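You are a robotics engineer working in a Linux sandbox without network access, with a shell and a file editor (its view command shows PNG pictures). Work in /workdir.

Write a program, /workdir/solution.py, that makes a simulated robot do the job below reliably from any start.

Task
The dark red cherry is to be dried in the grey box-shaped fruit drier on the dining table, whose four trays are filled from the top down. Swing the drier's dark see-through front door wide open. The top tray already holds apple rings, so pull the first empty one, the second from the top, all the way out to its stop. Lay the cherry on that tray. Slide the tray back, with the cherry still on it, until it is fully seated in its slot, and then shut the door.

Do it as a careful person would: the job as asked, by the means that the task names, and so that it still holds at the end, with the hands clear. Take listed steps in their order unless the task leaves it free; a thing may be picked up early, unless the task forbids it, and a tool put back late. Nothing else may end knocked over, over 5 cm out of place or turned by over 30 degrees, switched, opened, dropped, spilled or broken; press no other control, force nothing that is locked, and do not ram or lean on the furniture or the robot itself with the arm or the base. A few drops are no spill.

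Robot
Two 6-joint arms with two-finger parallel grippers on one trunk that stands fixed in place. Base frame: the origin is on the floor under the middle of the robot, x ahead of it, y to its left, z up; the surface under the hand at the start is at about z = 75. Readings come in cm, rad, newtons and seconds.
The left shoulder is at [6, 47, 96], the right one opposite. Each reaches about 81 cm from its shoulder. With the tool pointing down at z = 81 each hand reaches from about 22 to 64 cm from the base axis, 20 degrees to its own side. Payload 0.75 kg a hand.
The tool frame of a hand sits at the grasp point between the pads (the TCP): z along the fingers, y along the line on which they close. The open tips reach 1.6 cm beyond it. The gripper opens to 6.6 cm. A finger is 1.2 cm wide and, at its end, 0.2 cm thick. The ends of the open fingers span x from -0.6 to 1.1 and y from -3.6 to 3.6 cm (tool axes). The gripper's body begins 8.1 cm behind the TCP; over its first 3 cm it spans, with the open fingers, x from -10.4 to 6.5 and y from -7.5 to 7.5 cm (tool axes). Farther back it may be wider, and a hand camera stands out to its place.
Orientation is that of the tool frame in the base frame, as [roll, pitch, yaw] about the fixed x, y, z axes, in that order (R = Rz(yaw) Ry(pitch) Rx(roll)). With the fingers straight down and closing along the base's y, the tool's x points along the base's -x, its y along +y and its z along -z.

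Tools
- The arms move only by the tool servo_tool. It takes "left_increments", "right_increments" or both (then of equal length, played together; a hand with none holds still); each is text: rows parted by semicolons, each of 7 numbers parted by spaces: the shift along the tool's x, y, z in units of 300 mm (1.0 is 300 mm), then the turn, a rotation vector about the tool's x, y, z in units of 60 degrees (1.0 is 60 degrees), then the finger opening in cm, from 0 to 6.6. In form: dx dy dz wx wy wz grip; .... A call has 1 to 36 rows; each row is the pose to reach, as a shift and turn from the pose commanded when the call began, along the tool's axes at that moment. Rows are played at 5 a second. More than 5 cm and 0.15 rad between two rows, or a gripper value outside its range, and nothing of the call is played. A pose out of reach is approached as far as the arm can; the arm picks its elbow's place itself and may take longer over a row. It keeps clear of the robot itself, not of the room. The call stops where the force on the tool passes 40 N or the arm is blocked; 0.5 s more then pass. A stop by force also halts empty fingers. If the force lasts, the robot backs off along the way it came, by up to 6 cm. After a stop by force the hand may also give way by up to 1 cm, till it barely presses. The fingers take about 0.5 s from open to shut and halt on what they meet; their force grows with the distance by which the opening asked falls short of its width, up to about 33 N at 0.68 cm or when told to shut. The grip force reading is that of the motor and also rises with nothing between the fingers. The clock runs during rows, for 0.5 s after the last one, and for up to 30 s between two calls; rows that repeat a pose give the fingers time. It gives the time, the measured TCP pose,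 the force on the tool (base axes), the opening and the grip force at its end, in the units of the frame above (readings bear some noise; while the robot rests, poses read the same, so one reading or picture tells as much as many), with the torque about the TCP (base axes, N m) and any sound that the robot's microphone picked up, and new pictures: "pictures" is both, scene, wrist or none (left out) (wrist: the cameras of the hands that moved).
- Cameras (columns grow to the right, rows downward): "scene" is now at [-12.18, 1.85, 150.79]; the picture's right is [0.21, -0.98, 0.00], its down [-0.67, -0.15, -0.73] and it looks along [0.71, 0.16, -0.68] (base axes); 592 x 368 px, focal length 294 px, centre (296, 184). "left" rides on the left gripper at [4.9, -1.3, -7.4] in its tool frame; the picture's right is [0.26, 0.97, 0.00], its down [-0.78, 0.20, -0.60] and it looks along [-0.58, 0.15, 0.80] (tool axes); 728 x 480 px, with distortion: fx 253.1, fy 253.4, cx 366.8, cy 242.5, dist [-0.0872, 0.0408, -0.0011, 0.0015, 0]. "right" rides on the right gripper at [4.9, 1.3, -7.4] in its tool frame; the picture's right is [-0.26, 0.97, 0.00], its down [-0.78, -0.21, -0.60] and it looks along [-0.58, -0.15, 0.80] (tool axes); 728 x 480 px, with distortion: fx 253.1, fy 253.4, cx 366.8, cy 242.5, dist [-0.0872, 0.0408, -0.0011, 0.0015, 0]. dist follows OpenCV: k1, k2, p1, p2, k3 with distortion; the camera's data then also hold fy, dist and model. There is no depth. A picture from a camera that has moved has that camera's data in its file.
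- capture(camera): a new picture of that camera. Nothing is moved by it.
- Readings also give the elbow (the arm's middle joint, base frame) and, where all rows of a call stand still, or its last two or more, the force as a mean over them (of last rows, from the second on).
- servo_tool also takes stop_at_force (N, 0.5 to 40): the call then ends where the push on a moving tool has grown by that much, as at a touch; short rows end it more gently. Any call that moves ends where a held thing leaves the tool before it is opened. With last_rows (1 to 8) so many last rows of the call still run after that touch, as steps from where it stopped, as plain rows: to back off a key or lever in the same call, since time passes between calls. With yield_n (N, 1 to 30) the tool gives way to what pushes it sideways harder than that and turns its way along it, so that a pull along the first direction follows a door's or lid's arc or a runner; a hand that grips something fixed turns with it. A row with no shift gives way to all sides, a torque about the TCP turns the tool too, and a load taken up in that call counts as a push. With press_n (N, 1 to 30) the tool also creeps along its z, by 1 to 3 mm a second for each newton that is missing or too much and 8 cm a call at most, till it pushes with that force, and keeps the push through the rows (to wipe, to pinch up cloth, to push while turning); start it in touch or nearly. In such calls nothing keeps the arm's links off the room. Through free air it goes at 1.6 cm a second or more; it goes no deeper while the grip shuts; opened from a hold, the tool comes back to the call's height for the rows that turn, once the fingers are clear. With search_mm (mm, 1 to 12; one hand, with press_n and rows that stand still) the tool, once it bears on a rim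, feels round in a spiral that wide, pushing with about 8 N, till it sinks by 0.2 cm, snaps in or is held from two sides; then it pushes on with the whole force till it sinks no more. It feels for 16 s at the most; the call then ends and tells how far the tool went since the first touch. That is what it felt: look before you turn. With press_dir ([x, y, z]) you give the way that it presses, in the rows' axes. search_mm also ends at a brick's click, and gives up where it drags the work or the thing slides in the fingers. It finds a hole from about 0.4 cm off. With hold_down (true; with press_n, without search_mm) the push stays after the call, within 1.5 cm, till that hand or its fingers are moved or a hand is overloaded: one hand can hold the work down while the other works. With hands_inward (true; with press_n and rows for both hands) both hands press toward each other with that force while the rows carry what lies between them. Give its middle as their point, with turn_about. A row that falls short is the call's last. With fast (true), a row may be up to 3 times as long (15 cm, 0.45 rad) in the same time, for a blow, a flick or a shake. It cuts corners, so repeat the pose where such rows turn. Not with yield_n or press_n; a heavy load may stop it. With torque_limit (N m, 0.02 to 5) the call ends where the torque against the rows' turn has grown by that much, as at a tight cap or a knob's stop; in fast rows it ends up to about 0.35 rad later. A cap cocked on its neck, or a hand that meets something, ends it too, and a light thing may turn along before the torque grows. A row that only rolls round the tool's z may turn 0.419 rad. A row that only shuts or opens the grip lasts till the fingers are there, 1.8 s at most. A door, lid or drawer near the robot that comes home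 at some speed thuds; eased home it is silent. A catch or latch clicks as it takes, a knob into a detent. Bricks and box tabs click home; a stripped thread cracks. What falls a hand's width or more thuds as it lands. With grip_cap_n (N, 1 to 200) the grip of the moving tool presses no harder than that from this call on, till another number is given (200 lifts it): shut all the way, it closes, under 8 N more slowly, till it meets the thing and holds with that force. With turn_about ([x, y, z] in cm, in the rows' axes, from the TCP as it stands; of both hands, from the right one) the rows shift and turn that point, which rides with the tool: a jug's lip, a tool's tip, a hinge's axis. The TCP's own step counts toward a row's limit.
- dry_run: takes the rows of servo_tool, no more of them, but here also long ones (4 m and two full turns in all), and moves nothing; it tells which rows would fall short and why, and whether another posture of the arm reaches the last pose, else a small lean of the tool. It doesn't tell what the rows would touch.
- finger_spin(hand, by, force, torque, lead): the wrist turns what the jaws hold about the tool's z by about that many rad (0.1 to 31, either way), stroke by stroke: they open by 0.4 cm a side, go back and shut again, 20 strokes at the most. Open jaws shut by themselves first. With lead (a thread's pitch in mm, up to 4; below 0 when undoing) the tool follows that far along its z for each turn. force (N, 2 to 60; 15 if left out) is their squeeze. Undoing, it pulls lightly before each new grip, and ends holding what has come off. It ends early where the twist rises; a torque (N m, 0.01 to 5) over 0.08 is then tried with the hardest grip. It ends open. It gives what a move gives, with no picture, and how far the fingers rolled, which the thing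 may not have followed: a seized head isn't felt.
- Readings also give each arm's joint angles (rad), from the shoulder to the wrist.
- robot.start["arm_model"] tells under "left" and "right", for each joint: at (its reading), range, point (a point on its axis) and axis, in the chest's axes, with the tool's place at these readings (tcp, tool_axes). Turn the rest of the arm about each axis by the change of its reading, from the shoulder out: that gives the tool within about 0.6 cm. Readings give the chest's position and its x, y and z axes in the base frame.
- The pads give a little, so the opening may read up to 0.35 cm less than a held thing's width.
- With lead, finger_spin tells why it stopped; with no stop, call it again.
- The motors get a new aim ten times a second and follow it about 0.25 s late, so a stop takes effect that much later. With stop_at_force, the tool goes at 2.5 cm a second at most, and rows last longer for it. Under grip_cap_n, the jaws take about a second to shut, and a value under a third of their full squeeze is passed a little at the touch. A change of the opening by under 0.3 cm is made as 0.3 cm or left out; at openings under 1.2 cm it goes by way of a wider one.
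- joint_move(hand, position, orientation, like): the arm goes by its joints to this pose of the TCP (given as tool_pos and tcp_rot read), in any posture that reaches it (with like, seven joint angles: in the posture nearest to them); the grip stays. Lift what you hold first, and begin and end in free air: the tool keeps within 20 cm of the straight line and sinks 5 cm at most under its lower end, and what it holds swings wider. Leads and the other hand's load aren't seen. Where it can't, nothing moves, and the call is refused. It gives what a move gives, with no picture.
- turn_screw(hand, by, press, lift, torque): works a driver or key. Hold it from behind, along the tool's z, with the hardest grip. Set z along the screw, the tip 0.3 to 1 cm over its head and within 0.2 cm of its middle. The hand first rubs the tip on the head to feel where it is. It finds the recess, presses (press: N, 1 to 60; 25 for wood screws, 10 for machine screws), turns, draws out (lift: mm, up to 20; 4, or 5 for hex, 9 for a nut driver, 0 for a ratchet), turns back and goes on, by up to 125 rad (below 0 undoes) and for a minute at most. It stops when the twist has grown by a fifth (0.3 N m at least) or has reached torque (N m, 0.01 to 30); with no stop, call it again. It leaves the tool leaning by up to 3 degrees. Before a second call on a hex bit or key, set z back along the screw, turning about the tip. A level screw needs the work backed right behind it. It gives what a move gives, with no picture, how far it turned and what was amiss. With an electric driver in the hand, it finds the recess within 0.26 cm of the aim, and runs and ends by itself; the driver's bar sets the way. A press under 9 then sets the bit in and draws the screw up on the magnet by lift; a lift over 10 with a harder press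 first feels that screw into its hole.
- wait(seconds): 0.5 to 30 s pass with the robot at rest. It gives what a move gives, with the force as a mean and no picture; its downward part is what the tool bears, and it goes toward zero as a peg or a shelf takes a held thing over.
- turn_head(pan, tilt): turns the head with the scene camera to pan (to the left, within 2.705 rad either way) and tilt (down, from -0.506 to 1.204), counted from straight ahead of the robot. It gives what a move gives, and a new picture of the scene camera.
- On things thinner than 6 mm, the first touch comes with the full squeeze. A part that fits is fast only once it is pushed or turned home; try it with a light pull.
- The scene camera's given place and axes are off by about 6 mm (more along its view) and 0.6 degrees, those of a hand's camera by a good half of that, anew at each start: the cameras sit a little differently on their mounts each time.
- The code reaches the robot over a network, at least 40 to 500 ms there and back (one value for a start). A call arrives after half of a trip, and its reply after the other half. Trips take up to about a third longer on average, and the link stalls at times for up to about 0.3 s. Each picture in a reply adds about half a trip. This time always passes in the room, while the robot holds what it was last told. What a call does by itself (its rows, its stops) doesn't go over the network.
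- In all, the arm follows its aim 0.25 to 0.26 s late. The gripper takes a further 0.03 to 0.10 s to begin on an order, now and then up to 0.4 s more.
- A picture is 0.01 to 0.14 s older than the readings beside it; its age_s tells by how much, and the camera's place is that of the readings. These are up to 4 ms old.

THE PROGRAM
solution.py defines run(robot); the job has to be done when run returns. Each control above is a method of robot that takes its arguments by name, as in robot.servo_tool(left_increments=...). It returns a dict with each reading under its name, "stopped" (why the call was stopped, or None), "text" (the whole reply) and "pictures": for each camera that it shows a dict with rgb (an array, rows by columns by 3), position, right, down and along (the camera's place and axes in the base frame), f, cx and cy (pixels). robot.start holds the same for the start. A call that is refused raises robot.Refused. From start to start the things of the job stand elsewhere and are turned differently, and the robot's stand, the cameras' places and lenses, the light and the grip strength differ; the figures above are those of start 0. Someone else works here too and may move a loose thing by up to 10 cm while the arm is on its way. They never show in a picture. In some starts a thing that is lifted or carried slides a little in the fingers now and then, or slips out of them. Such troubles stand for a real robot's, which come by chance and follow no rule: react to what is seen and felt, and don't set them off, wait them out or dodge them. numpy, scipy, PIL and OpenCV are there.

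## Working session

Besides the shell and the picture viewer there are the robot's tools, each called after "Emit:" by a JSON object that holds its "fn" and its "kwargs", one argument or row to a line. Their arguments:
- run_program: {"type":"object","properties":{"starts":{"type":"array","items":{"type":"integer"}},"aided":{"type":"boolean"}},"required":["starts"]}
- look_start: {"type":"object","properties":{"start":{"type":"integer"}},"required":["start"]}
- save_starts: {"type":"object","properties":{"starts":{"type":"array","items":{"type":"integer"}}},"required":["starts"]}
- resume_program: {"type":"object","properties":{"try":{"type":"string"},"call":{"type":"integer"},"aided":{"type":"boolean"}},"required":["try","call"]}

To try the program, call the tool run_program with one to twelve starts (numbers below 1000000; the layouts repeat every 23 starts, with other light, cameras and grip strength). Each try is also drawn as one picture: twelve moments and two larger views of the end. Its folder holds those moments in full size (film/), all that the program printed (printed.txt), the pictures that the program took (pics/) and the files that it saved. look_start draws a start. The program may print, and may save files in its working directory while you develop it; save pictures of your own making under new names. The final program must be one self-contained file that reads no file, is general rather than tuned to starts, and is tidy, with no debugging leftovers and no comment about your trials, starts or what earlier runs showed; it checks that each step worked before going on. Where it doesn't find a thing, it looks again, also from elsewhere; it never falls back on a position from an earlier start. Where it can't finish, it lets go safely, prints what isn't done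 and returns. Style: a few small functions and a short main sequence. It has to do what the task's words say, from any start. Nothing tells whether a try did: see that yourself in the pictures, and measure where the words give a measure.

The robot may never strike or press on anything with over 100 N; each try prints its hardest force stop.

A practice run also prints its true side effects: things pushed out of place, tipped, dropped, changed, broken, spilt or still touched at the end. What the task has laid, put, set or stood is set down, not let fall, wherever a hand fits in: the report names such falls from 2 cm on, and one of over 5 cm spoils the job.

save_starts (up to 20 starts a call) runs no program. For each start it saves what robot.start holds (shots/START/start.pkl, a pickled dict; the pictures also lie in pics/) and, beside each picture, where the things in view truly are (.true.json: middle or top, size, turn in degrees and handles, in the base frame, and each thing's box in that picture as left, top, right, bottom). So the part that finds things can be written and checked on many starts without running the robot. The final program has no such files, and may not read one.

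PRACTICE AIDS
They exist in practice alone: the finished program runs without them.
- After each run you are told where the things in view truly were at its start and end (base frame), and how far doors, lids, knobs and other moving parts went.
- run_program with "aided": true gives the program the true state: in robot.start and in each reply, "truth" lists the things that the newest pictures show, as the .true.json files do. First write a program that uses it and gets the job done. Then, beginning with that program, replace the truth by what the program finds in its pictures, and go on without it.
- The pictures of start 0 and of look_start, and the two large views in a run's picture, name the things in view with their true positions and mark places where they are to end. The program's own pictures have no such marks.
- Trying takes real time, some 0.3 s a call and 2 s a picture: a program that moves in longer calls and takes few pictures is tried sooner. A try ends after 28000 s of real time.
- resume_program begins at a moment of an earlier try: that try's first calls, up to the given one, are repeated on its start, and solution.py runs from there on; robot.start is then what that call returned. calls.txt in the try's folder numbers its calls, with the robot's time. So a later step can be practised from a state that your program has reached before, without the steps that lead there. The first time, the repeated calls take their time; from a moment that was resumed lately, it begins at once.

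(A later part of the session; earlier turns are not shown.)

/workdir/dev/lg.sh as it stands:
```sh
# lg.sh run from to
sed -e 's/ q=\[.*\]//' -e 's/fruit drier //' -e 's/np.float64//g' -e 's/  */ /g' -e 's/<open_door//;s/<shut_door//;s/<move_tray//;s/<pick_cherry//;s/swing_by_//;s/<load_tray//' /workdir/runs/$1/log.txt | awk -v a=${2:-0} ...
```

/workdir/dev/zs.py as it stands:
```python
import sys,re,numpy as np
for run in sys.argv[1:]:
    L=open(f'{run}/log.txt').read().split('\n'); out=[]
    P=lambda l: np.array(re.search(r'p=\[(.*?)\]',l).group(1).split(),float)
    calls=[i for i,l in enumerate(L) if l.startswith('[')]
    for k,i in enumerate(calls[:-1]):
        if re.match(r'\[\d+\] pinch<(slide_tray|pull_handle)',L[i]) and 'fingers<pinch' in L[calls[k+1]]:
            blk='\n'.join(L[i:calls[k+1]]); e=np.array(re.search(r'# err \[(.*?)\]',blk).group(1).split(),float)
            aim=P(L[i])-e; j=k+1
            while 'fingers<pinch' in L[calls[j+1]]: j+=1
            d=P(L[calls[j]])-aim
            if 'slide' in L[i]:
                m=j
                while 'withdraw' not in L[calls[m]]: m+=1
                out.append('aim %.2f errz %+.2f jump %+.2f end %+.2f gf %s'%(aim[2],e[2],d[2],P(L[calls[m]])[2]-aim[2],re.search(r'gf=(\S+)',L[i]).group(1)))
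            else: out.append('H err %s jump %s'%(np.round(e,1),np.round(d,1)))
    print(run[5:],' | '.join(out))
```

Emit:
{"fn": "run_program", "kwargs": {
  "starts": [0,4,19,101,106,110],
  "aided": true
}}

```text
start 0: the program ran to its end; ended at 327 s after 124 calls; force stops 0; side effects: none; picture: runs/018_start0/film.png
truly, at the start (base frame, cm): fruit drier door middle [58.3, 2.8, 91.2], turned to 0.2 degrees (shut 0.0, open 110.0); cherry middle [50.1, -0.6, 76.0], turned 108.0 degrees; raclette cheese slice middle [47.0, -23.0, 77.7], turned -48.0 degrees; raclette cheese slice middle [47.0, -23.0, 77.1], turned -62.0 degrees; raclette cheese slice middle [47.0, -23.0, 76.5], turned -76.0 degrees; raclette cheese slice middle [47.0, -23.0, 75.9], turned -90.0 degrees; cheese plate middle [47.0, -23.0, 75.9], turned -90.0 degrees; fruit drier heat dial middle [57.0, -6.0, 78.2], turned to 0.0 degrees (shut 0.0, open 200.0)
truly, at the end (base frame, cm): fruit drier door middle [58.2, 2.9, 91.2], turned to 0.0 degrees (shut 0.0, open 110.0); fruit drier upper tray middle [71.1, 3.0, 91.2], slid to 0.0 (shut 0.0, open 18.0); cherry middle [68.3, 0.4, 92.3], turned 109.0 degrees; bread roll middle [44.0, -40.5, 77.3]; fork middle [47.0, 35.5, 75.1], turned -90.0 degrees; raclette cheese slice middle [47.0, -23.0, 77.7], turned -48.0 degrees; fork middle [46.0, -49.5, 75.1], turned -90.0 degrees; raclette cheese slice middle [47.0, -23.0, 77.1], turned -62.0 degrees; raclette cheese slice middle [47.0, -23.0, 76.5], turned -76.0 degrees; bread roll middle [55.0, -40.5, 77.3]; raclette cheese slice middle [47.0, -23.0, 75.9], turned -90.0 degrees; cheese plate middle [47.0, -23.0, 75.9], turned -90.0 degrees
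truly, parts that move: fruit drier door turns from 0 (shut) to 110 (open) degrees: 0.2 at the start, -0 to 110 on the way, 0 at the end; fruit drier heat dial turns from 0 (shut) to 200 (open) degrees: 0 at the start, 0 to 0 on the way, 0 at the end; pepper mill head turns from 0 (shut) to 360 (open) degrees: -0 at the start, -0 to -0 on the way, -0 at the end; fruit drier upper tray slides from 0 (shut) to 180 (open) mm: 0.4 at the start, -0 to 180 on the way, 0 at the end; fruit drier top tray slides from 0 (shut) to 180 (open) mm: 0.5 at the start, 0.5 to 0.5 on the way, 0.5 at the end; fruit drier lower tray slides from 0 (shut) to 180 (open) mm: 0.2 at the start, 0.2 to 0.2 on the way, 0.2 at the end; fruit drier bottom tray slides from 0 (shut) to 180 (open) mm: 0 at the start, 0 to 0 on the way, 0 at the end
The cherry was last seen on the tray before that went in.
Done: the cherry is on the second tray, and tray and door are shut.

start 4: the program ran to its end; ended at 335 s after 127 calls; force stops 0; side effects: none; picture: runs/018_start4/film.png
truly, at the start (base frame, cm): fruit drier door middle [58.3, -2.2, 91.2], turned to 0.2 degrees (shut 0.0, open 110.0); raclette cheese slice middle [47.0, -28.0, 77.7], turned -48.0 degrees; raclette cheese slice middle [47.0, -28.0, 77.1], turned -62.0 degrees; raclette cheese slice middle [47.0, -28.0, 76.5], turned -76.0 degrees; raclette cheese slice middle [47.0, -28.0, 75.9], turned -90.0 degrees; cheese plate middle [47.0, -28.0, 75.9], turned -90.0 degrees; bread roll middle [44.0, -45.5, 77.3]; fruit drier heat dial middle [57.0, -11.0, 78.2], turned to 0.0 degrees (shut 0.0, open 200.0); bread roll middle [55.0, -45.5, 77.3]; pepper mill head middle [73.0, -32.0, 88.3], turned to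 -0.0 degrees (shut 0.0, open 360.0); fork middle [47.0, 30.5, 75.1], turned -90.0 degrees
truly, at the end (base frame, cm): fruit drier door middle [58.3, -2.2, 91.2], turned to 0.0 degrees (shut 0.0, open 110.0); fruit drier upper tray middle [71.1, -2.0, 91.2], slid to 0.0 (shut 0.0, open 18.0); cherry middle [67.9, -3.3, 92.3], turned -128.0 degrees; bread roll middle [44.0, -45.5, 77.3]; raclette cheese slice middle [47.0, -28.0, 77.7], turned -48.0 degrees; raclette cheese slice middle [47.0, -28.0, 77.1], turned -62.0 degrees; raclette cheese slice middle [47.0, -28.0, 76.5], turned -76.0 degrees; raclette cheese slice middle [47.0, -28.0, 75.9], turned -90.0 degrees; cheese plate middle [47.0, -28.0, 75.9], turned -90.0 degrees; fork middle [47.0, 30.5, 75.1], turned -90.0 degrees; fork middle [46.0, -54.5, 75.1], turned -90.0 degrees; bread roll middle [55.0, -45.5, 77.3]
truly, parts that move: fruit drier door turns from 0 (shut) to 110 (open) degrees: 0.2 at the start, 0 to 107.4 on the way, 0 at the end; fruit drier heat dial turns from 0 (shut) to 200 (open) degrees: 0 at the start, 0 to 0 on the way, 0 at the end; pepper mill head turns from 0 (shut) to 360 (open) degrees: -0 at the start, -0 to -0 on the way, -0 at the end; fruit drier upper tray slides from 0 (shut) to 180 (open) mm: 0.4 at the start, 0 to 180 on the way, 0 at the end; fruit drier top tray slides from 0 (shut) to 180 (open) mm: 0.5 at the start, 0.5 to 0.5 on the way, 0.5 at the end; fruit drier lower tray slides from 0 (shut) to 180 (open) mm: 0.2 at the start, 0.2 to 0.2 on the way, 0.2 at the end; fruit drier bottom tray slides from 0 (shut) to 180 (open) mm: 0 at the start, 0 to 0 on the way, 0 at the end; intercom call button slides from 0 (shut) to 2 (open) mm: -0 at the start, -0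 to -0 on the way, -0 at the end
The cherry was last seen on the tray before that went in.
Done: the cherry is on the second tray, and tray and door are shut.

start 19: the program ran to its end; ended at 321 s after 124 calls; force stops 1, the hardest at 40 N; side effects: none; picture: runs/018_start19/film.png
truly, at the start (base frame, cm): fruit drier door middle [58.3, 2.8, 91.2], turned to 0.2 degrees (shut 0.0, open 110.0); cherry middle [37.8, -2.8, 76.0], turned 167.0 degrees; raclette cheese slice middle [47.0, -23.0, 77.7], turned -48.0 degrees; raclette cheese slice middle [47.0, -23.0, 77.1], turned -62.0 degrees; raclette cheese slice middle [47.0, -23.0, 76.5], turned -76.0 degrees; raclette cheese slice middle [47.0, -23.0, 75.9], turned -90.0 degrees; cheese plate middle [47.0, -23.0, 75.9], turned -90.0 degrees; fruit drier heat dial middle [56.9, -6.0, 78.2], turned to 0.0 degrees (shut 0.0, open 200.0); bread roll middle [44.0, -40.5, 77.3]
truly, at the end (base frame, cm): fruit drier door middle [58.3, 2.9, 91.2], turned to 0.0 degrees (shut 0.0, open 110.0); fruit drier upper tray middle [71.1, 3.0, 91.2], slid to 0.0 (shut 0.0, open 18.0); bread roll middle [44.0, -40.5, 77.3]; fork middle [47.0, 35.5, 75.1], turned -90.0 degrees; fork middle [46.0, -49.5, 75.1], turned -90.0 degrees; raclette cheese slice middle [47.0, -23.0, 77.7], turned -48.0 degrees; raclette cheese slice middle [47.0, -23.0, 77.1], turned -62.0 degrees; raclette cheese slice middle [47.0, -23.0, 76.5], turned -76.0 degrees; bread roll middle [55.0, -40.5, 77.3]; raclette cheese slice middle [47.0, -23.0, 75.9], turned -90.0 degrees; cheese plate middle [47.0, -23.0, 75.9], turned -90.0 degrees
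truly, parts that move: fruit drier door turns from 0 (shut) to 110 (open) degrees: 0.2 at the start, -0 to 105.5 on the way, 0 at the end; fruit drier heat dial turns from 0 (shut) to 200 (open) degrees: 0 at the start, 0 to 0 on the way, 0 at the end; pepper mill head turns from 0 (shut) to 360 (open) degrees: -0 at the start, -0 to -0 on the way, -0 at the end; fruit drier upper tray slides from 0 (shut) to 180 (open) mm: 0.4 at the start, -0 to 180 on the way, 0 at the end; fruit drier top tray slides from 0 (shut) to 180 (open) mm: 0.5 at the start, 0.5 to 0.5 on the way, 0.5 at the end; fruit drier lower tray slides from 0 (shut) to 180 (open) mm: 0.2 at the start, 0.2 to 0.2 on the way, 0.2 at the end; fruit drier bottom tray slides from 0 (shut) to 180 (open) mm: 0 at the start, 0 to 0 on the way, 0 at the end
The cherry was last seen on the tray before that went in.
Done: the cherry is on the second tray, and tray and door are shut.

start 101: the program ran to its end; ended at 344 s after 124 calls; force stops 0; side effects: none; picture: runs/018_start101/film.png
truly, at the start (base frame, cm): fruit drier door middle [53.3, -2.2, 91.2], turned to 0.2 degrees (shut 0.0, open 110.0); cherry middle [25.3, -15.7, 76.0], turned -98.0 degrees; raclette cheese slice middle [42.0, -28.0, 77.7], turned -48.0 degrees; raclette cheese slice middle [42.0, -28.0, 77.1], turned -62.0 degrees; raclette cheese slice middle [42.0, -28.0, 76.5], turned -76.0 degrees; raclette cheese slice middle [42.0, -28.0, 75.9], turned -90.0 degrees; cheese plate middle [42.0, -28.0, 75.9], turned -90.0 degrees; fruit drier heat dial middle [52.0, -11.0, 78.2], turned to 0.0 degrees (shut 0.0, open 200.0); bread roll middle [39.0, -45.5, 77.3]; pepper mill head middle [68.0,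 -32.0, 88.3], turned to -0.0 degrees (shut 0.0, open 360.0); bread roll middle [50.0, -45.5, 77.3]; fork middle [42.0, 30.5, 75.1], turned -90.0 degrees; pepper mill middle [68.0, -32.0, 80.6], turned -90.0 degrees
truly, at the end (base frame, cm): fruit drier door middle [53.2, -2.0, 91.2], turned to -0.0 degrees (shut 0.0, open 110.0); fruit drier upper tray middle [66.0, -1.9, 91.2], slid to 0.0 (shut 0.0, open 18.0); bread roll middle [39.0, -45.5, 77.3]; raclette cheese slice middle [42.0, -28.0, 77.7], turned -48.0 degrees; raclette cheese slice middle [42.0, -28.0, 77.1], turned -62.0 degrees; raclette cheese slice middle [42.0, -28.0, 76.5], turned -76.0 degrees; raclette cheese slice middle [42.0, -28.0, 75.9], turned -90.0 degrees; cheese plate middle [42.0, -28.0, 75.9], turned -90.0 degrees; fork middle [42.0, 30.5, 75.1], turned -90.0 degrees; bread roll middle [50.0, -45.5, 77.3]; fork middle [41.0, -54.5, 75.1], turned -90.0 degrees; wine glass middle [61.0, 27.0, 83.2], turned -90.0 degrees
truly, parts that move: fruit drier door turns from 0 (shut) to 110 (open) degrees: 0.2 at the start, -0 to 108.5 on the way, -0 at the end; fruit drier heat dial turns from 0 (shut) to 200 (open) degrees: 0 at the start, 0 to 0 on the way, 0 at the end; pepper mill head turns from 0 (shut) to 360 (open) degrees: -0 at the start, -0 to -0 on the way, -0 at the end; fruit drier upper tray slides from 0 (shut) to 180 (open) mm: 0.4 at the start, -0 to 180 on the way, 0 at the end; fruit drier top tray slides from 0 (shut) to 180 (open) mm: 0.5 at the start, -0 to 0.5 on the way, 0 at the end; fruit drier lower tray slides from 0 (shut) to 180 (open) mm: 0.2 at the start, 0.2 to 0.2 on the way, 0.2 at the end; fruit drier bottom tray slides from 0 (shut) to 180 (open)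 mm: 0 at the start, 0 to 0 on the way, 0 at the end
The cherry was last seen on the tray before that went in.
Done: the cherry is on the second tray, and tray and door are shut.

start 106: the program ran to its end; ended at 329 s after 130 calls; force stops 0; side effects: none; picture: runs/018_start106/film.png
truly, at the start (base frame, cm): fruit drier door middle [53.3, 7.8, 91.2], turned to 0.2 degrees (shut 0.0, open 110.0); cherry middle [28.7, -3.0, 76.0], turned 167.0 degrees; raclette cheese slice middle [42.0, -18.0, 77.7], turned -48.0 degrees; raclette cheese slice middle [42.0, -18.0, 77.1], turned -62.0 degrees; raclette cheese slice middle [42.0, -18.0, 76.5], turned -76.0 degrees; raclette cheese slice middle [42.0, -18.0, 75.9], turned -90.0 degrees; cheese plate middle [42.0, -18.0, 75.9], turned -90.0 degrees; fruit drier heat dial middle [51.9, -1.0, 78.2], turned to 0.0 degrees (shut 0.0, open 200.0); fork middle [42.0, 40.5, 75.1], turned -90.0 degrees; wine glass middle [61.0, 37.0, 83.2], turned -90.0 degrees
truly, at the end (base frame, cm): fruit drier door middle [53.3, 7.9, 91.2], turned to 0.0 degrees (shut 0.0, open 110.0); fruit drier upper tray middle [66.1, 8.0, 91.2], slid to 0.0 (shut 0.0, open 18.0); cherry middle [62.4, 5.7, 92.3], turned 150.0 degrees; bread roll middle [39.0, -35.5, 77.3]; fork middle [41.0, -44.5, 75.1], turned -90.0 degrees; fork middle [42.0, 40.5, 75.1], turned -90.0 degrees; bread roll middle [50.0, -35.5, 77.3]; raclette cheese slice middle [42.0, -18.0, 77.7], turned -48.0 degrees; wine glass middle [61.0, 37.0, 83.2], turned -90.0 degrees; raclette cheese slice middle [42.0, -18.0, 77.1], turned -62.0 degrees; dinner plate middle [41.0, -60.0, 75.9], turned -90.0 degrees; raclette cheese slice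 middle [42.0, -18.0, 76.5], turned -76.0 degrees; raclette cheese slice middle [42.0, -18.0, 75.9], turned -90.0 degrees; cheese plate middle [42.0, -18.0, 75.9], turned -90.0 degrees
truly, parts that move: fruit drier door turns from 0 (shut) to 110 (open) degrees: 0.2 at the start, -0 to 107.2 on the way, 0 at the end; fruit drier heat dial turns from 0 (shut) to 200 (open) degrees: 0 at the start, 0 to 0 on the way, 0 at the end; pepper mill head turns from 0 (shut) to 360 (open) degrees: -0 at the start, -0 to -0 on the way, -0 at the end; fruit drier upper tray slides from 0 (shut) to 180 (open) mm: 0.4 at the start, -0 to 180 on the way, 0 at the end; fruit drier top tray slides from 0 (shut) to 180 (open) mm: 0.5 at the start, 0.5 to 0.5 on the way, 0.5 at the end; fruit drier lower tray slides from 0 (shut) to 180 (open) mm: 0.2 at the start, 0.2 to 0.2 on the way, 0.2 at the end; fruit drier bottom tray slides from 0 (shut) to 180 (open) mm: 0 at the start, 0 to 0 on the way, 0 at the end
The cherry was last seen on the tray before that went in.
Done: the cherry is on the second tray, and tray and door are shut.

start 110: the program ran to its end; ended at 325 s after 124 calls; force stops 0; side effects: none; picture: runs/018_start110/film.png
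truly, at the start (base frame, cm): fruit drier door middle [53.3, 7.8, 91.2], turned to 0.2 degrees (shut 0.0, open 110.0); cherry middle [46.3, 2.8, 76.0], turned -143.0 degrees; raclette cheese slice middle [42.0, -18.0, 77.7], turned -48.0 degrees; raclette cheese slice middle [42.0, -18.0, 77.1], turned -62.0 degrees; raclette cheese slice middle [42.0, -18.0, 76.5], turned -76.0 degrees; raclette cheese slice middle [42.0, -18.0, 75.9], turned -90.0 degrees; cheese plate middle [42.0, -18.0, 75.9], turned -90.0 degrees; fruit drier heat dial middle [51.9, -1.0, 78.2], turned to 0.0 degrees (shut 0.0, open 200.0); fork middle [42.0, 40.5, 75.1], turned -90.0 degrees; wine glass middle [61.0, 37.0, 83.2], turned -90.0 degrees; bread roll middle [39.0, -35.5, 77.3]
truly, at the end (base frame, cm): fruit drier door middle [53.2, 7.9, 91.2], turned to 0.0 degrees (shut 0.0, open 110.0); fruit drier upper tray middle [66.0, 8.0, 91.2], slid to 0.0 (shut 0.0, open 18.0); cherry middle [62.1, 4.8, 92.3], turned -134.0 degrees; bread roll middle [39.0, -35.5, 77.3]; fork middle [42.0, 40.5, 75.1], turned -90.0 degrees; fork middle [41.0, -44.5, 75.1], turned -90.0 degrees; bread roll middle [50.0, -35.5, 77.3]; wine glass middle [61.0, 37.0, 83.2], turned -90.0 degrees; raclette cheese slice middle [42.0, -18.0, 77.7], turned -48.0 degrees; dinner plate middle [41.0, -60.0, 75.9], turned -90.0 degrees; raclette cheese slice middle [42.0, -18.0, 77.1], turned -62.0 degrees; raclette cheese slice middle [42.0, -18.0, 76.5], turned -76.0 degrees; raclette cheese slice middle [42.0, -18.0, 75.9], turned -90.0 degrees; cheese plate middle [42.0, -18.0, 75.9], turned -90.0 degrees
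truly, parts that move: fruit drier door turns from 0 (shut) to 110 (open) degrees: 0.2 at the start, 0 to 107.2 on the way, 0 at the end; fruit drier heat dial turns from 0 (shut) to 200 (open) degrees: 0 at the start, 0 to 0 on the way, 0 at the end; pepper mill head turns from 0 (shut) to 360 (open) degrees: -0 at the start, -0 to -0 on the way, -0 at the end; fruit drier upper tray slides from 0 (shut) to 180 (open) mm: 0.4 at the start, -0 to 180 on the way, 0 at the end; fruit drier top tray slides from 0 (shut) to 180 (open) mm: 0.5 at the start, 0.1 to 0.5 on the way, 0.1 at the end; fruit drier lower tray slides from 0 (shut) to 180 (open) mm: 0.2 at the start, 0.2 to 0.2 on the way, 0.2 at the end; fruit drier bottom tray slides from 0 (shut) to 180 (open) mm: 0 at the start, 0 to 0 on the way, 0 at the end
The cherry was last seen on the tray before that went in.
Done: the cherry is on the second tray, and tray and door are shut.
```

```bash
cd /workdir; python3 dev/zs.py runs/018*; for r in runs/018*; do echo -n "$r: "; awk '/peer_in|search<stow/{on=1} /door_angle/{on=0} on&&/# spot/{printf "%s ", $0}' $r/log.txt | sed 's/  */ /g; s/# spot//g'; echo; done; ls runs/018_start101/pics | tr '\n' ' '; ls runs/017_start101; cat dev/mont.py; grep -h "top tray" runs/017*/*.txt | head
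```

```text
018_start0 H err [-0.   0.  -0.1] jump [ 0.3 -0.5 -0.2] | aim 91.61 errz +0.01 jump +0.07 end -0.04 gf 0.0 | aim 91.68 errz -0.10 jump -0.19 end -0.06 gf 0.1
018_start101 H err [-0.  -0.1  0. ] jump [ 0.2 -0.1  0.1] | aim 91.18 errz -0.03 jump +0.45 end +0.43 gf 0.0 | aim 91.63 errz -0.08 jump -0.02 end +0.00 gf 0.0
018_start106 H err [-0.1  0.  -0.1] jump [ 0.3 -0.5 -0.1] | aim 91.90 errz -0.01 jump +0.04 end +0.17 gf 0.1 | aim 91.94 errz +0.06 jump +0.11 end +0.08 gf 0.0
018_start110 H err [-0.  0. -0.] jump [ 0.1  0.1 -0. ] | aim 91.39 errz -0.01 jump +0.14 end +0.05 gf 0.0 | aim 91.53 errz -0.10 jump -0.10 end -0.05 gf 0.0
018_start19 H err [ 0.2 -0.1 -0.1] jump [ 0.6 -0.7 -0.1] | aim 91.45 errz -0.06 jump +0.39 end +0.33 gf 0.0 | aim 91.84 errz +0.02 jump -0.01 end +0.02 gf 0.1
018_start4 H err [-0.  -0.  -0.1] jump [ 0.  -0.  -0.1] | aim 91.80 errz +0.14 jump +0.19 end +0.15 gf 0.0 | aim 91.99 errz +0.06 jump -0.08 end -0.02 gf 0.1
runs/018_start0:   [81.84 7.9 91.44] 0.01  [69.25 -1.72 91.44] 0.03  [63.96 -5.67 91.44] 0.0  [24.61 -8.65 76. ] 0.02  [ 24.55 -14.9 76. ] 0.02  [ 24.84 -10.9 76. ] 0.02  [43.23 28.42 76. ] 0.04  [ 52.72 -23.43 76. ] 0.01  [ 50.99 -21.16 76. ] 0.02 
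runs/018_start101:   [64.34 -7.48 91.56] 0.02  [58.92 0.33 91.56] 0.02  [78.94 3.12 91.56] 0.03  [ 22.17 -13.75 76. ] 0.02  [21.89 7. 76. ] 0.02  [ 22. -31. 76.] 0.02  [50.46 13.96 76. ] 0.02  [21.55 22.75 76. ] 0.04  [ 45.56 -24.99 76. ] 0.03 
runs/018_start106:   [68.47 6.02 92. ] 0.01  [63.23 4.26 92. ] 0.06  [75.25 -5.46 92. ] 0.0  [ 20.88 -17.16 76. ] 0.03  [21.11 -9.65 76. ] 0.04  [ 21.15 -29.65 76. ] 0.02  [22.86 -9.9 76. ] 0.02  [43.86 -8.11 76. ] 0.02  [ 46.62 -14.35 76. ] 0.01 
runs/018_start110:   [65.25 -4.02 91.38] 0.01  [62.37 6.76 91.38] 0.05  [60.12 6.53 91.38] 0.01  [21.32 19.17 76. ] 0.02  [21.09 21.43 76. ] 0.04  [21.33 -2.83 76. ] 0.02  [ 43.28 -31.06 76. ] 0.05  [48.15 26.89 76. ] 0.02  [ 46.7 -15.35 76. ] 0.01 
runs/018_start19:   [64.58 2.71 91.78] 0.01  [69.58 1.22 91.78] 0.02  [83.84 -0.74 91.78] 0.01  [24.87 17.53 76. ] 0.05  [ 24.71 -12.47 76. ] 0.03  [ 24.72 -13.72 76. ] 0.01  [53.44 -4.63 76. ] 0.08  [54.19 -4.13 76. ] 0.1  [54.44 -4.13 76. ] 0.08 
runs/018_start4:   [68.52 -2.07 91.86] 0.03  [67.02 -1.57 91.86] 0.05  [ 64.5 -10.56 91.86] 0.01  [ 49.91 -42.4 76. ] 0.01  [56.73 -9.91 76. ] 0.04  [33.28 16.39 76. ] 0.01  [55.76 5.34 76. ] 0.01  [48.29 18.86 76. ] 0.02  [ 50.19 -25.15 76. ] 0.03 
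000_left.json 000_left.png 000_right.json 000_right.png 000_scene.json 000_scene.png 004_scene.json 004_scene.png 005_scene.json 005_scene.png 009_right.json 009_right.png 011_right.json 011_right.png 030_scene.json 030_scene.png 040_scene.json 040_scene.png 041_scene.json 041_scene.png 045_right.json 045_right.png 047_right.json 047_right.png 049_right.json 049_right.png 057_scene.json 057_scene.png 061_left.json 061_left.png 063_left.json 063_left.png 083_scene.json 083_scene.png 096_scene.json 096_scene.png 097_scene.json 097_scene.png 116_scene.json 116_scene.png 119_left.json 119_left.png 122_left.json 122_left.png 124_left.json 124_left.png 128_scene.json 128_scene.png 129_scene.json 129_scene.png 130_scene.json 130_scene.png 132_right.json 132_right.png 134_right.json 134_right.png 136_right.json 136_right.png 139_scene.json 139_scene.png 146_scene.json 146_scene.png 154_scene.json 154_scene.png calls.txt
film
film.png
log.txt
pics
printed.txt
solution.py
text.txt
import sys,numpy as np
from PIL import Image, ImageDraw
# usage: mont.py out gamma cols files...
out,g,cols=sys.argv[1],float(sys.argv[2]),int(sys.argv[3]); fs=sys.argv[4:]
W,H=728,480
M=Image.new('RGB',(W*cols,H*((len(fs)+cols-1)//cols)))
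for j,f in enumerate(fs):
    a=np.array(Image.open(f).convert('RGB'))/255.
    if 'scene' not in f and 'film' not in f: a=a[::-1,::-1]
    im=Image.fromarray((a**g*255).astype('uint8'))
    if im.width!=W: im=im.resize((W,int(im.height*W/im.width)),Image.LANCZOS)
    ImageDraw.Draw(im).text((4,4),f.split('/')[1]+' '+f.split('/')[-1],fill='cyan')
    M.paste(im,(W*(j%cols),H*(j//cols)))
if cols>2: M=M.resize((1600,int(M.height*1600/M.width)),Image.LANCZOS)
M.save(out)
```

```bash
cd /workdir; sh dev/lg.sh 018_start101 46 66 | cut -c1-250;  sh dev/lg.sh 018_start101 80 96 | cut -c1-250
```

```text
[46] look<sight<locate<slide_tray t=None | # sight left [-2.57 1.97 4.42] [-0.14 0.3 -1.33] 0.72 0.73
[47] locate<slide_tray t=120.6 L n=5 p=[40.76 3.38 95.48] F=[ 5.8 -15.6 -5.1] gap=6.59 gf=0.0 | T cherry [30.8, -19.6, 78.9] | # err [0.01 0.07 0.13]
[48] look<sight<locate<slide_tray t=None | # sight left [-2.84 1.94 4.65] [-0.15 0.21 -1.17] 0.81 0.81
[49] pinch<slide_tray t=123.6 L n=7 p=[48.58 3.36 93.9 ] F=[-9.7 13.3 2.9] gap=3.47 gf=0.0 | # err [ 0.25 -0.02 -0.02]
[50] pinch<slide_tray t=125.6 L n=6 p=[51.38 2.52 92.57] F=[-11.5 13.6 3.1] gap=3.47 gf=0.0 | # err [-0.12 0.02 -0.15]
[51] pinch<slide_tray t=127.3 L n=4 p=[53.77 2.01 91.75] F=[-12.1 13.2 4.8] gap=3.47 gf=0.1 | # err [ 0. 0.14 -0.11]
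[52] pinch<slide_tray t=128.9 L n=4 p=[55.59 1.44 91.15] F=[-13.6 15.3 3.6] gap=3.47 gf=0.0 | # err [ 0.01 0.08 -0.03]
[53] fingers<pinch<slide_tray t=130.3 L n=2 p=[55.8 1.32 91.63] F=[-2.4 1.8 3.6] gap=1.64 gf=33.2 | T upper tray (0.03, [[55.0, -2.0, 92.0]])
[54] fingers<pinch<slide_tray t=131.5 L n=2 p=[55.81 1.32 91.63] F=[-2.4 1. 4.2] gap=1.64 gf=33.0 | T upper tray (0.02, [[55.0, -2.0, 92.0]])
[55] slide_tray t=138.1 L n=29 p=[38.96 1.25 91.59] F=[ 8.6 -17.3 -11.5] gap=1.58 gf=33.1 | T upper tray (16.92, [[38.1, -2.0, 92.0]]) | T cherry [30.8, -19.6, 79.0] | # err [-0.35 -0.24 -0.04]
[56] slide_tray t=140.7 L n=9 p=[37.72 1.72 91.61] F=[ 18.5 -24.5 -14.2] gap=1.58 gf=32.8 | T door (108.5, [53.1, 13.1, 85.0]) | T upper tray (18.0, [[36.9, -1.6, 92.0]]) | # err [ 0.61 0.21 -0.02] | # tray 0.09 1.58
[57] withdraw<slide_tray t=141.9 L n=2 p=[37.72 1.76 91.61] F=[ 9.4 -13.3 -12.4] gap=1.58 gf=32.8 | T door (108.5, [53.1, 13.2, 85.0]) | T upper tray (18.0, [[36.8, -1.5, 92.0]]) | # err [0. 0.04 0. ]
[58] fingers<withdraw<slide_tray t=143.3 L n=2 p=[37.65 1.68 91.97] F=[ 5.7 -11.8 -7.1] gap=3.47 gf=0.0
[59] withdraw<slide_tray t=145.8 L n=8 p=[35.32 2.31 93.03] F=[ 5.6 -13.5 -6.2] gap=3.47 gf=0.1 | # err [-0.06 0. 0.22]
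[60] withdraw<slide_tray t=147.6 L n=5 p=[30.34 3.85 94.65] F=[ 3.6 -14.1 -7.1] gap=3.47 gf=0.1 | # err [-0.05 0.16 -0. ]
[61] face_trays<slide_tray t=150.4 L n=10 p=[ 29.73 1.3 109.14] F=[ 1.2 1. -8. ] gap=3.47 gf=0.1 | T cherry [30.8, -19.5, 79.0] | # err [-0.1 -0.12 0.14]
[62] park<slide_tray t=158.2 L n=35 p=[ 29.36 39.97 111.14] F=[-0.8 -1.1 -9.4] gap=6.59 gf=0.1 | T cherry [30.8, -19.5, 79.1] | # err [ 0.36 -0.03 0.14]
[63] tray_out t=159.4 | # tray_out [(1.4000000000000037), (18.800000000000022)] 167.77 217.42
[64] lay_cherry t=163.6 R n=13 p=[ 30.58 -19.47 96.67] F=[ 0.9 2.1 -8.1] gap=2.02 gf=3.5 | T cherry [30.5, -19.6, 95.2] | # err [-0.08 -0.23 0.2 ]
[65] lay_cherry t=168.1 R n=18 p=[44.7 -3.7 96.15] F=[-17. -20.4 -6.2] gap=2.02 gf=4.4 | T cherry [44.7, -3.8, 94.7] | # err [-0. -0.2 -0.32]
[66] lay_cherry t=170.0 R n=6 p=[44.67 -3.24 94.69] F=[4.8 4.7 7.6] gap=2.02 gf=4.8 | T cherry [44.7, -3.4, 93.3] | # err [-0.03 0.26 0.02]

[80] pinch<slide_tray<stow_tray t=205.6 L n=5 p=[37.58 1.63 91.55] F=[-6.3 13.8 3. ] gap=3.47 gf=0.0 | # err [ 0. 0.08 -0.08]
[81] fingers<pinch<slide_tray<stow_tray t=207.0 L n=2 p=[37.63 1.57 91.61] F=[-4.6 14.5 3.9] gap=1.66 gf=32.9 | T upper tray (17.96, [[36.9, -1.5, 92.0]])
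[82] fingers<pinch<slide_tray<stow_tray t=208.2 L n=2 p=[37.65 1.57 91.61] F=[-4.1 13. 2.4] gap=1.64 gf=32.7 | T upper tray (17.94, [[36.9, -1.5, 92.0]]) | T cherry [44.8, -3.5, 92.3]
[83] slide_tray<stow_tray t=214.4 L n=27 p=[54.25 1.47 91.66] F=[-13.4 15.9 1.4] gap=1.6 gf=33.3 | T upper tray (1.34, [[53.5, -1.7, 92.0]]) | T cherry [61.4, -3.7, 92.3] | # err [0.1 0.07 0.05]
[84] slide_tray<stow_tray t=216.9 L n=8 p=[55.64 1.44 91.62] F=[-25.5 22.1 6.1] gap=1.58 gf=33.1 | T upper tray (-0.0, [[54.8, -1.8, 92.0]]) | T cherry [62.7, -3.7, 92.3] | # err [-0.26 0.06 0.01] | # tray -0.01 1.58
[85] withdraw<slide_tray<stow_tray t=218.1 L n=2 p=[55.63 1.44 91.63] F=[-15.1 15.9 3.2] gap=1.57 gf=33.0 | # err [-0.01 0. 0.01]
[86] fingers<withdraw<slide_tray<stow_tray t=219.5 L n=2 p=[55.6 1.34 91.51] F=[-8.2 7.3 2.6] gap=3.42 gf=0.0
[87] withdraw<slide_tray<stow_tray t=222.1 L n=9 p=[53.34 2.11 92.83] F=[ 13.4 -16.2 -7.1] gap=3.46 gf=0.1 | # err [0. 0.15 0.45]
[88] withdraw<slide_tray<stow_tray t=223.7 L n=4 p=[48.3 3.17 94.43] F=[ 10.6 -15.1 -6.6] gap=3.46 gf=0.0 | # err [-0.06 -0.14 0.14]
[89] face_trays<slide_tray<stow_tray t=227.5 L n=15 p=[ 30. 1.51 108.99] F=[ 0.2 1.2 -8.4] gap=3.46 gf=0.1 | # err [ 0.17 0.09 -0.01]
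[90] park<slide_tray<stow_tray t=235.3 L n=35 p=[ 29.13 39.99 111.31] F=[ 0.8 -1.5 -9.3] gap=6.55 gf=0.0 | # err [ 0.13 -0.01 0.31]
[91] tray_out<stow_tray t=236.6 | # tray_out [(1.4000000000000037), (1.0500000000000038)] 162.03 209.28
[92] face_trays<peer_in<stow_tray t=244.6 L n=35 p=[ 29.99 1.52 108.76] F=[-2.5 16.2 -3.1] gap=6.55 gf=0.1 | # err [ 0.16 0.1 -0.24]
[93] peer_in<stow_tray t=248.1 L n=14 p=[46.49 1.2 96.39] F=[-9.6 14.4 2.3] gap=6.55 gf=0.0 | # err [-0.09 -0.26 -0.22]
[94] look<peer_in<stow_tray t=None | # spot [64.34 -7.48 91.56] 0.02
[95] peer_in<stow_tray t=250.2 L n=4 p=[46.7 -0.49 94.51] F=[-7.3 16.2 1.5] gap=6.55 gf=0.1 | # err [ 0.14 0.05 -0.1 ]
[96] look<peer_in<stow_tray t=None | # spot [58.92 0.33 91.56] 0.02
```

```bash
cd /workdir; fs=""; for s in 101 106 4; do fs="$fs $(ls runs/018_start$s/pics/*_left.png | tail -3 | head -2)"; done; python3 dev/mont.py dev/m0.png 0.6 2 $fs; fs=$(ls runs/018_start19/pics/*_right.png | tail -3); python3 dev/mont.py dev/m1.png 0.8 2 $fs
```

```text
(no output)
```

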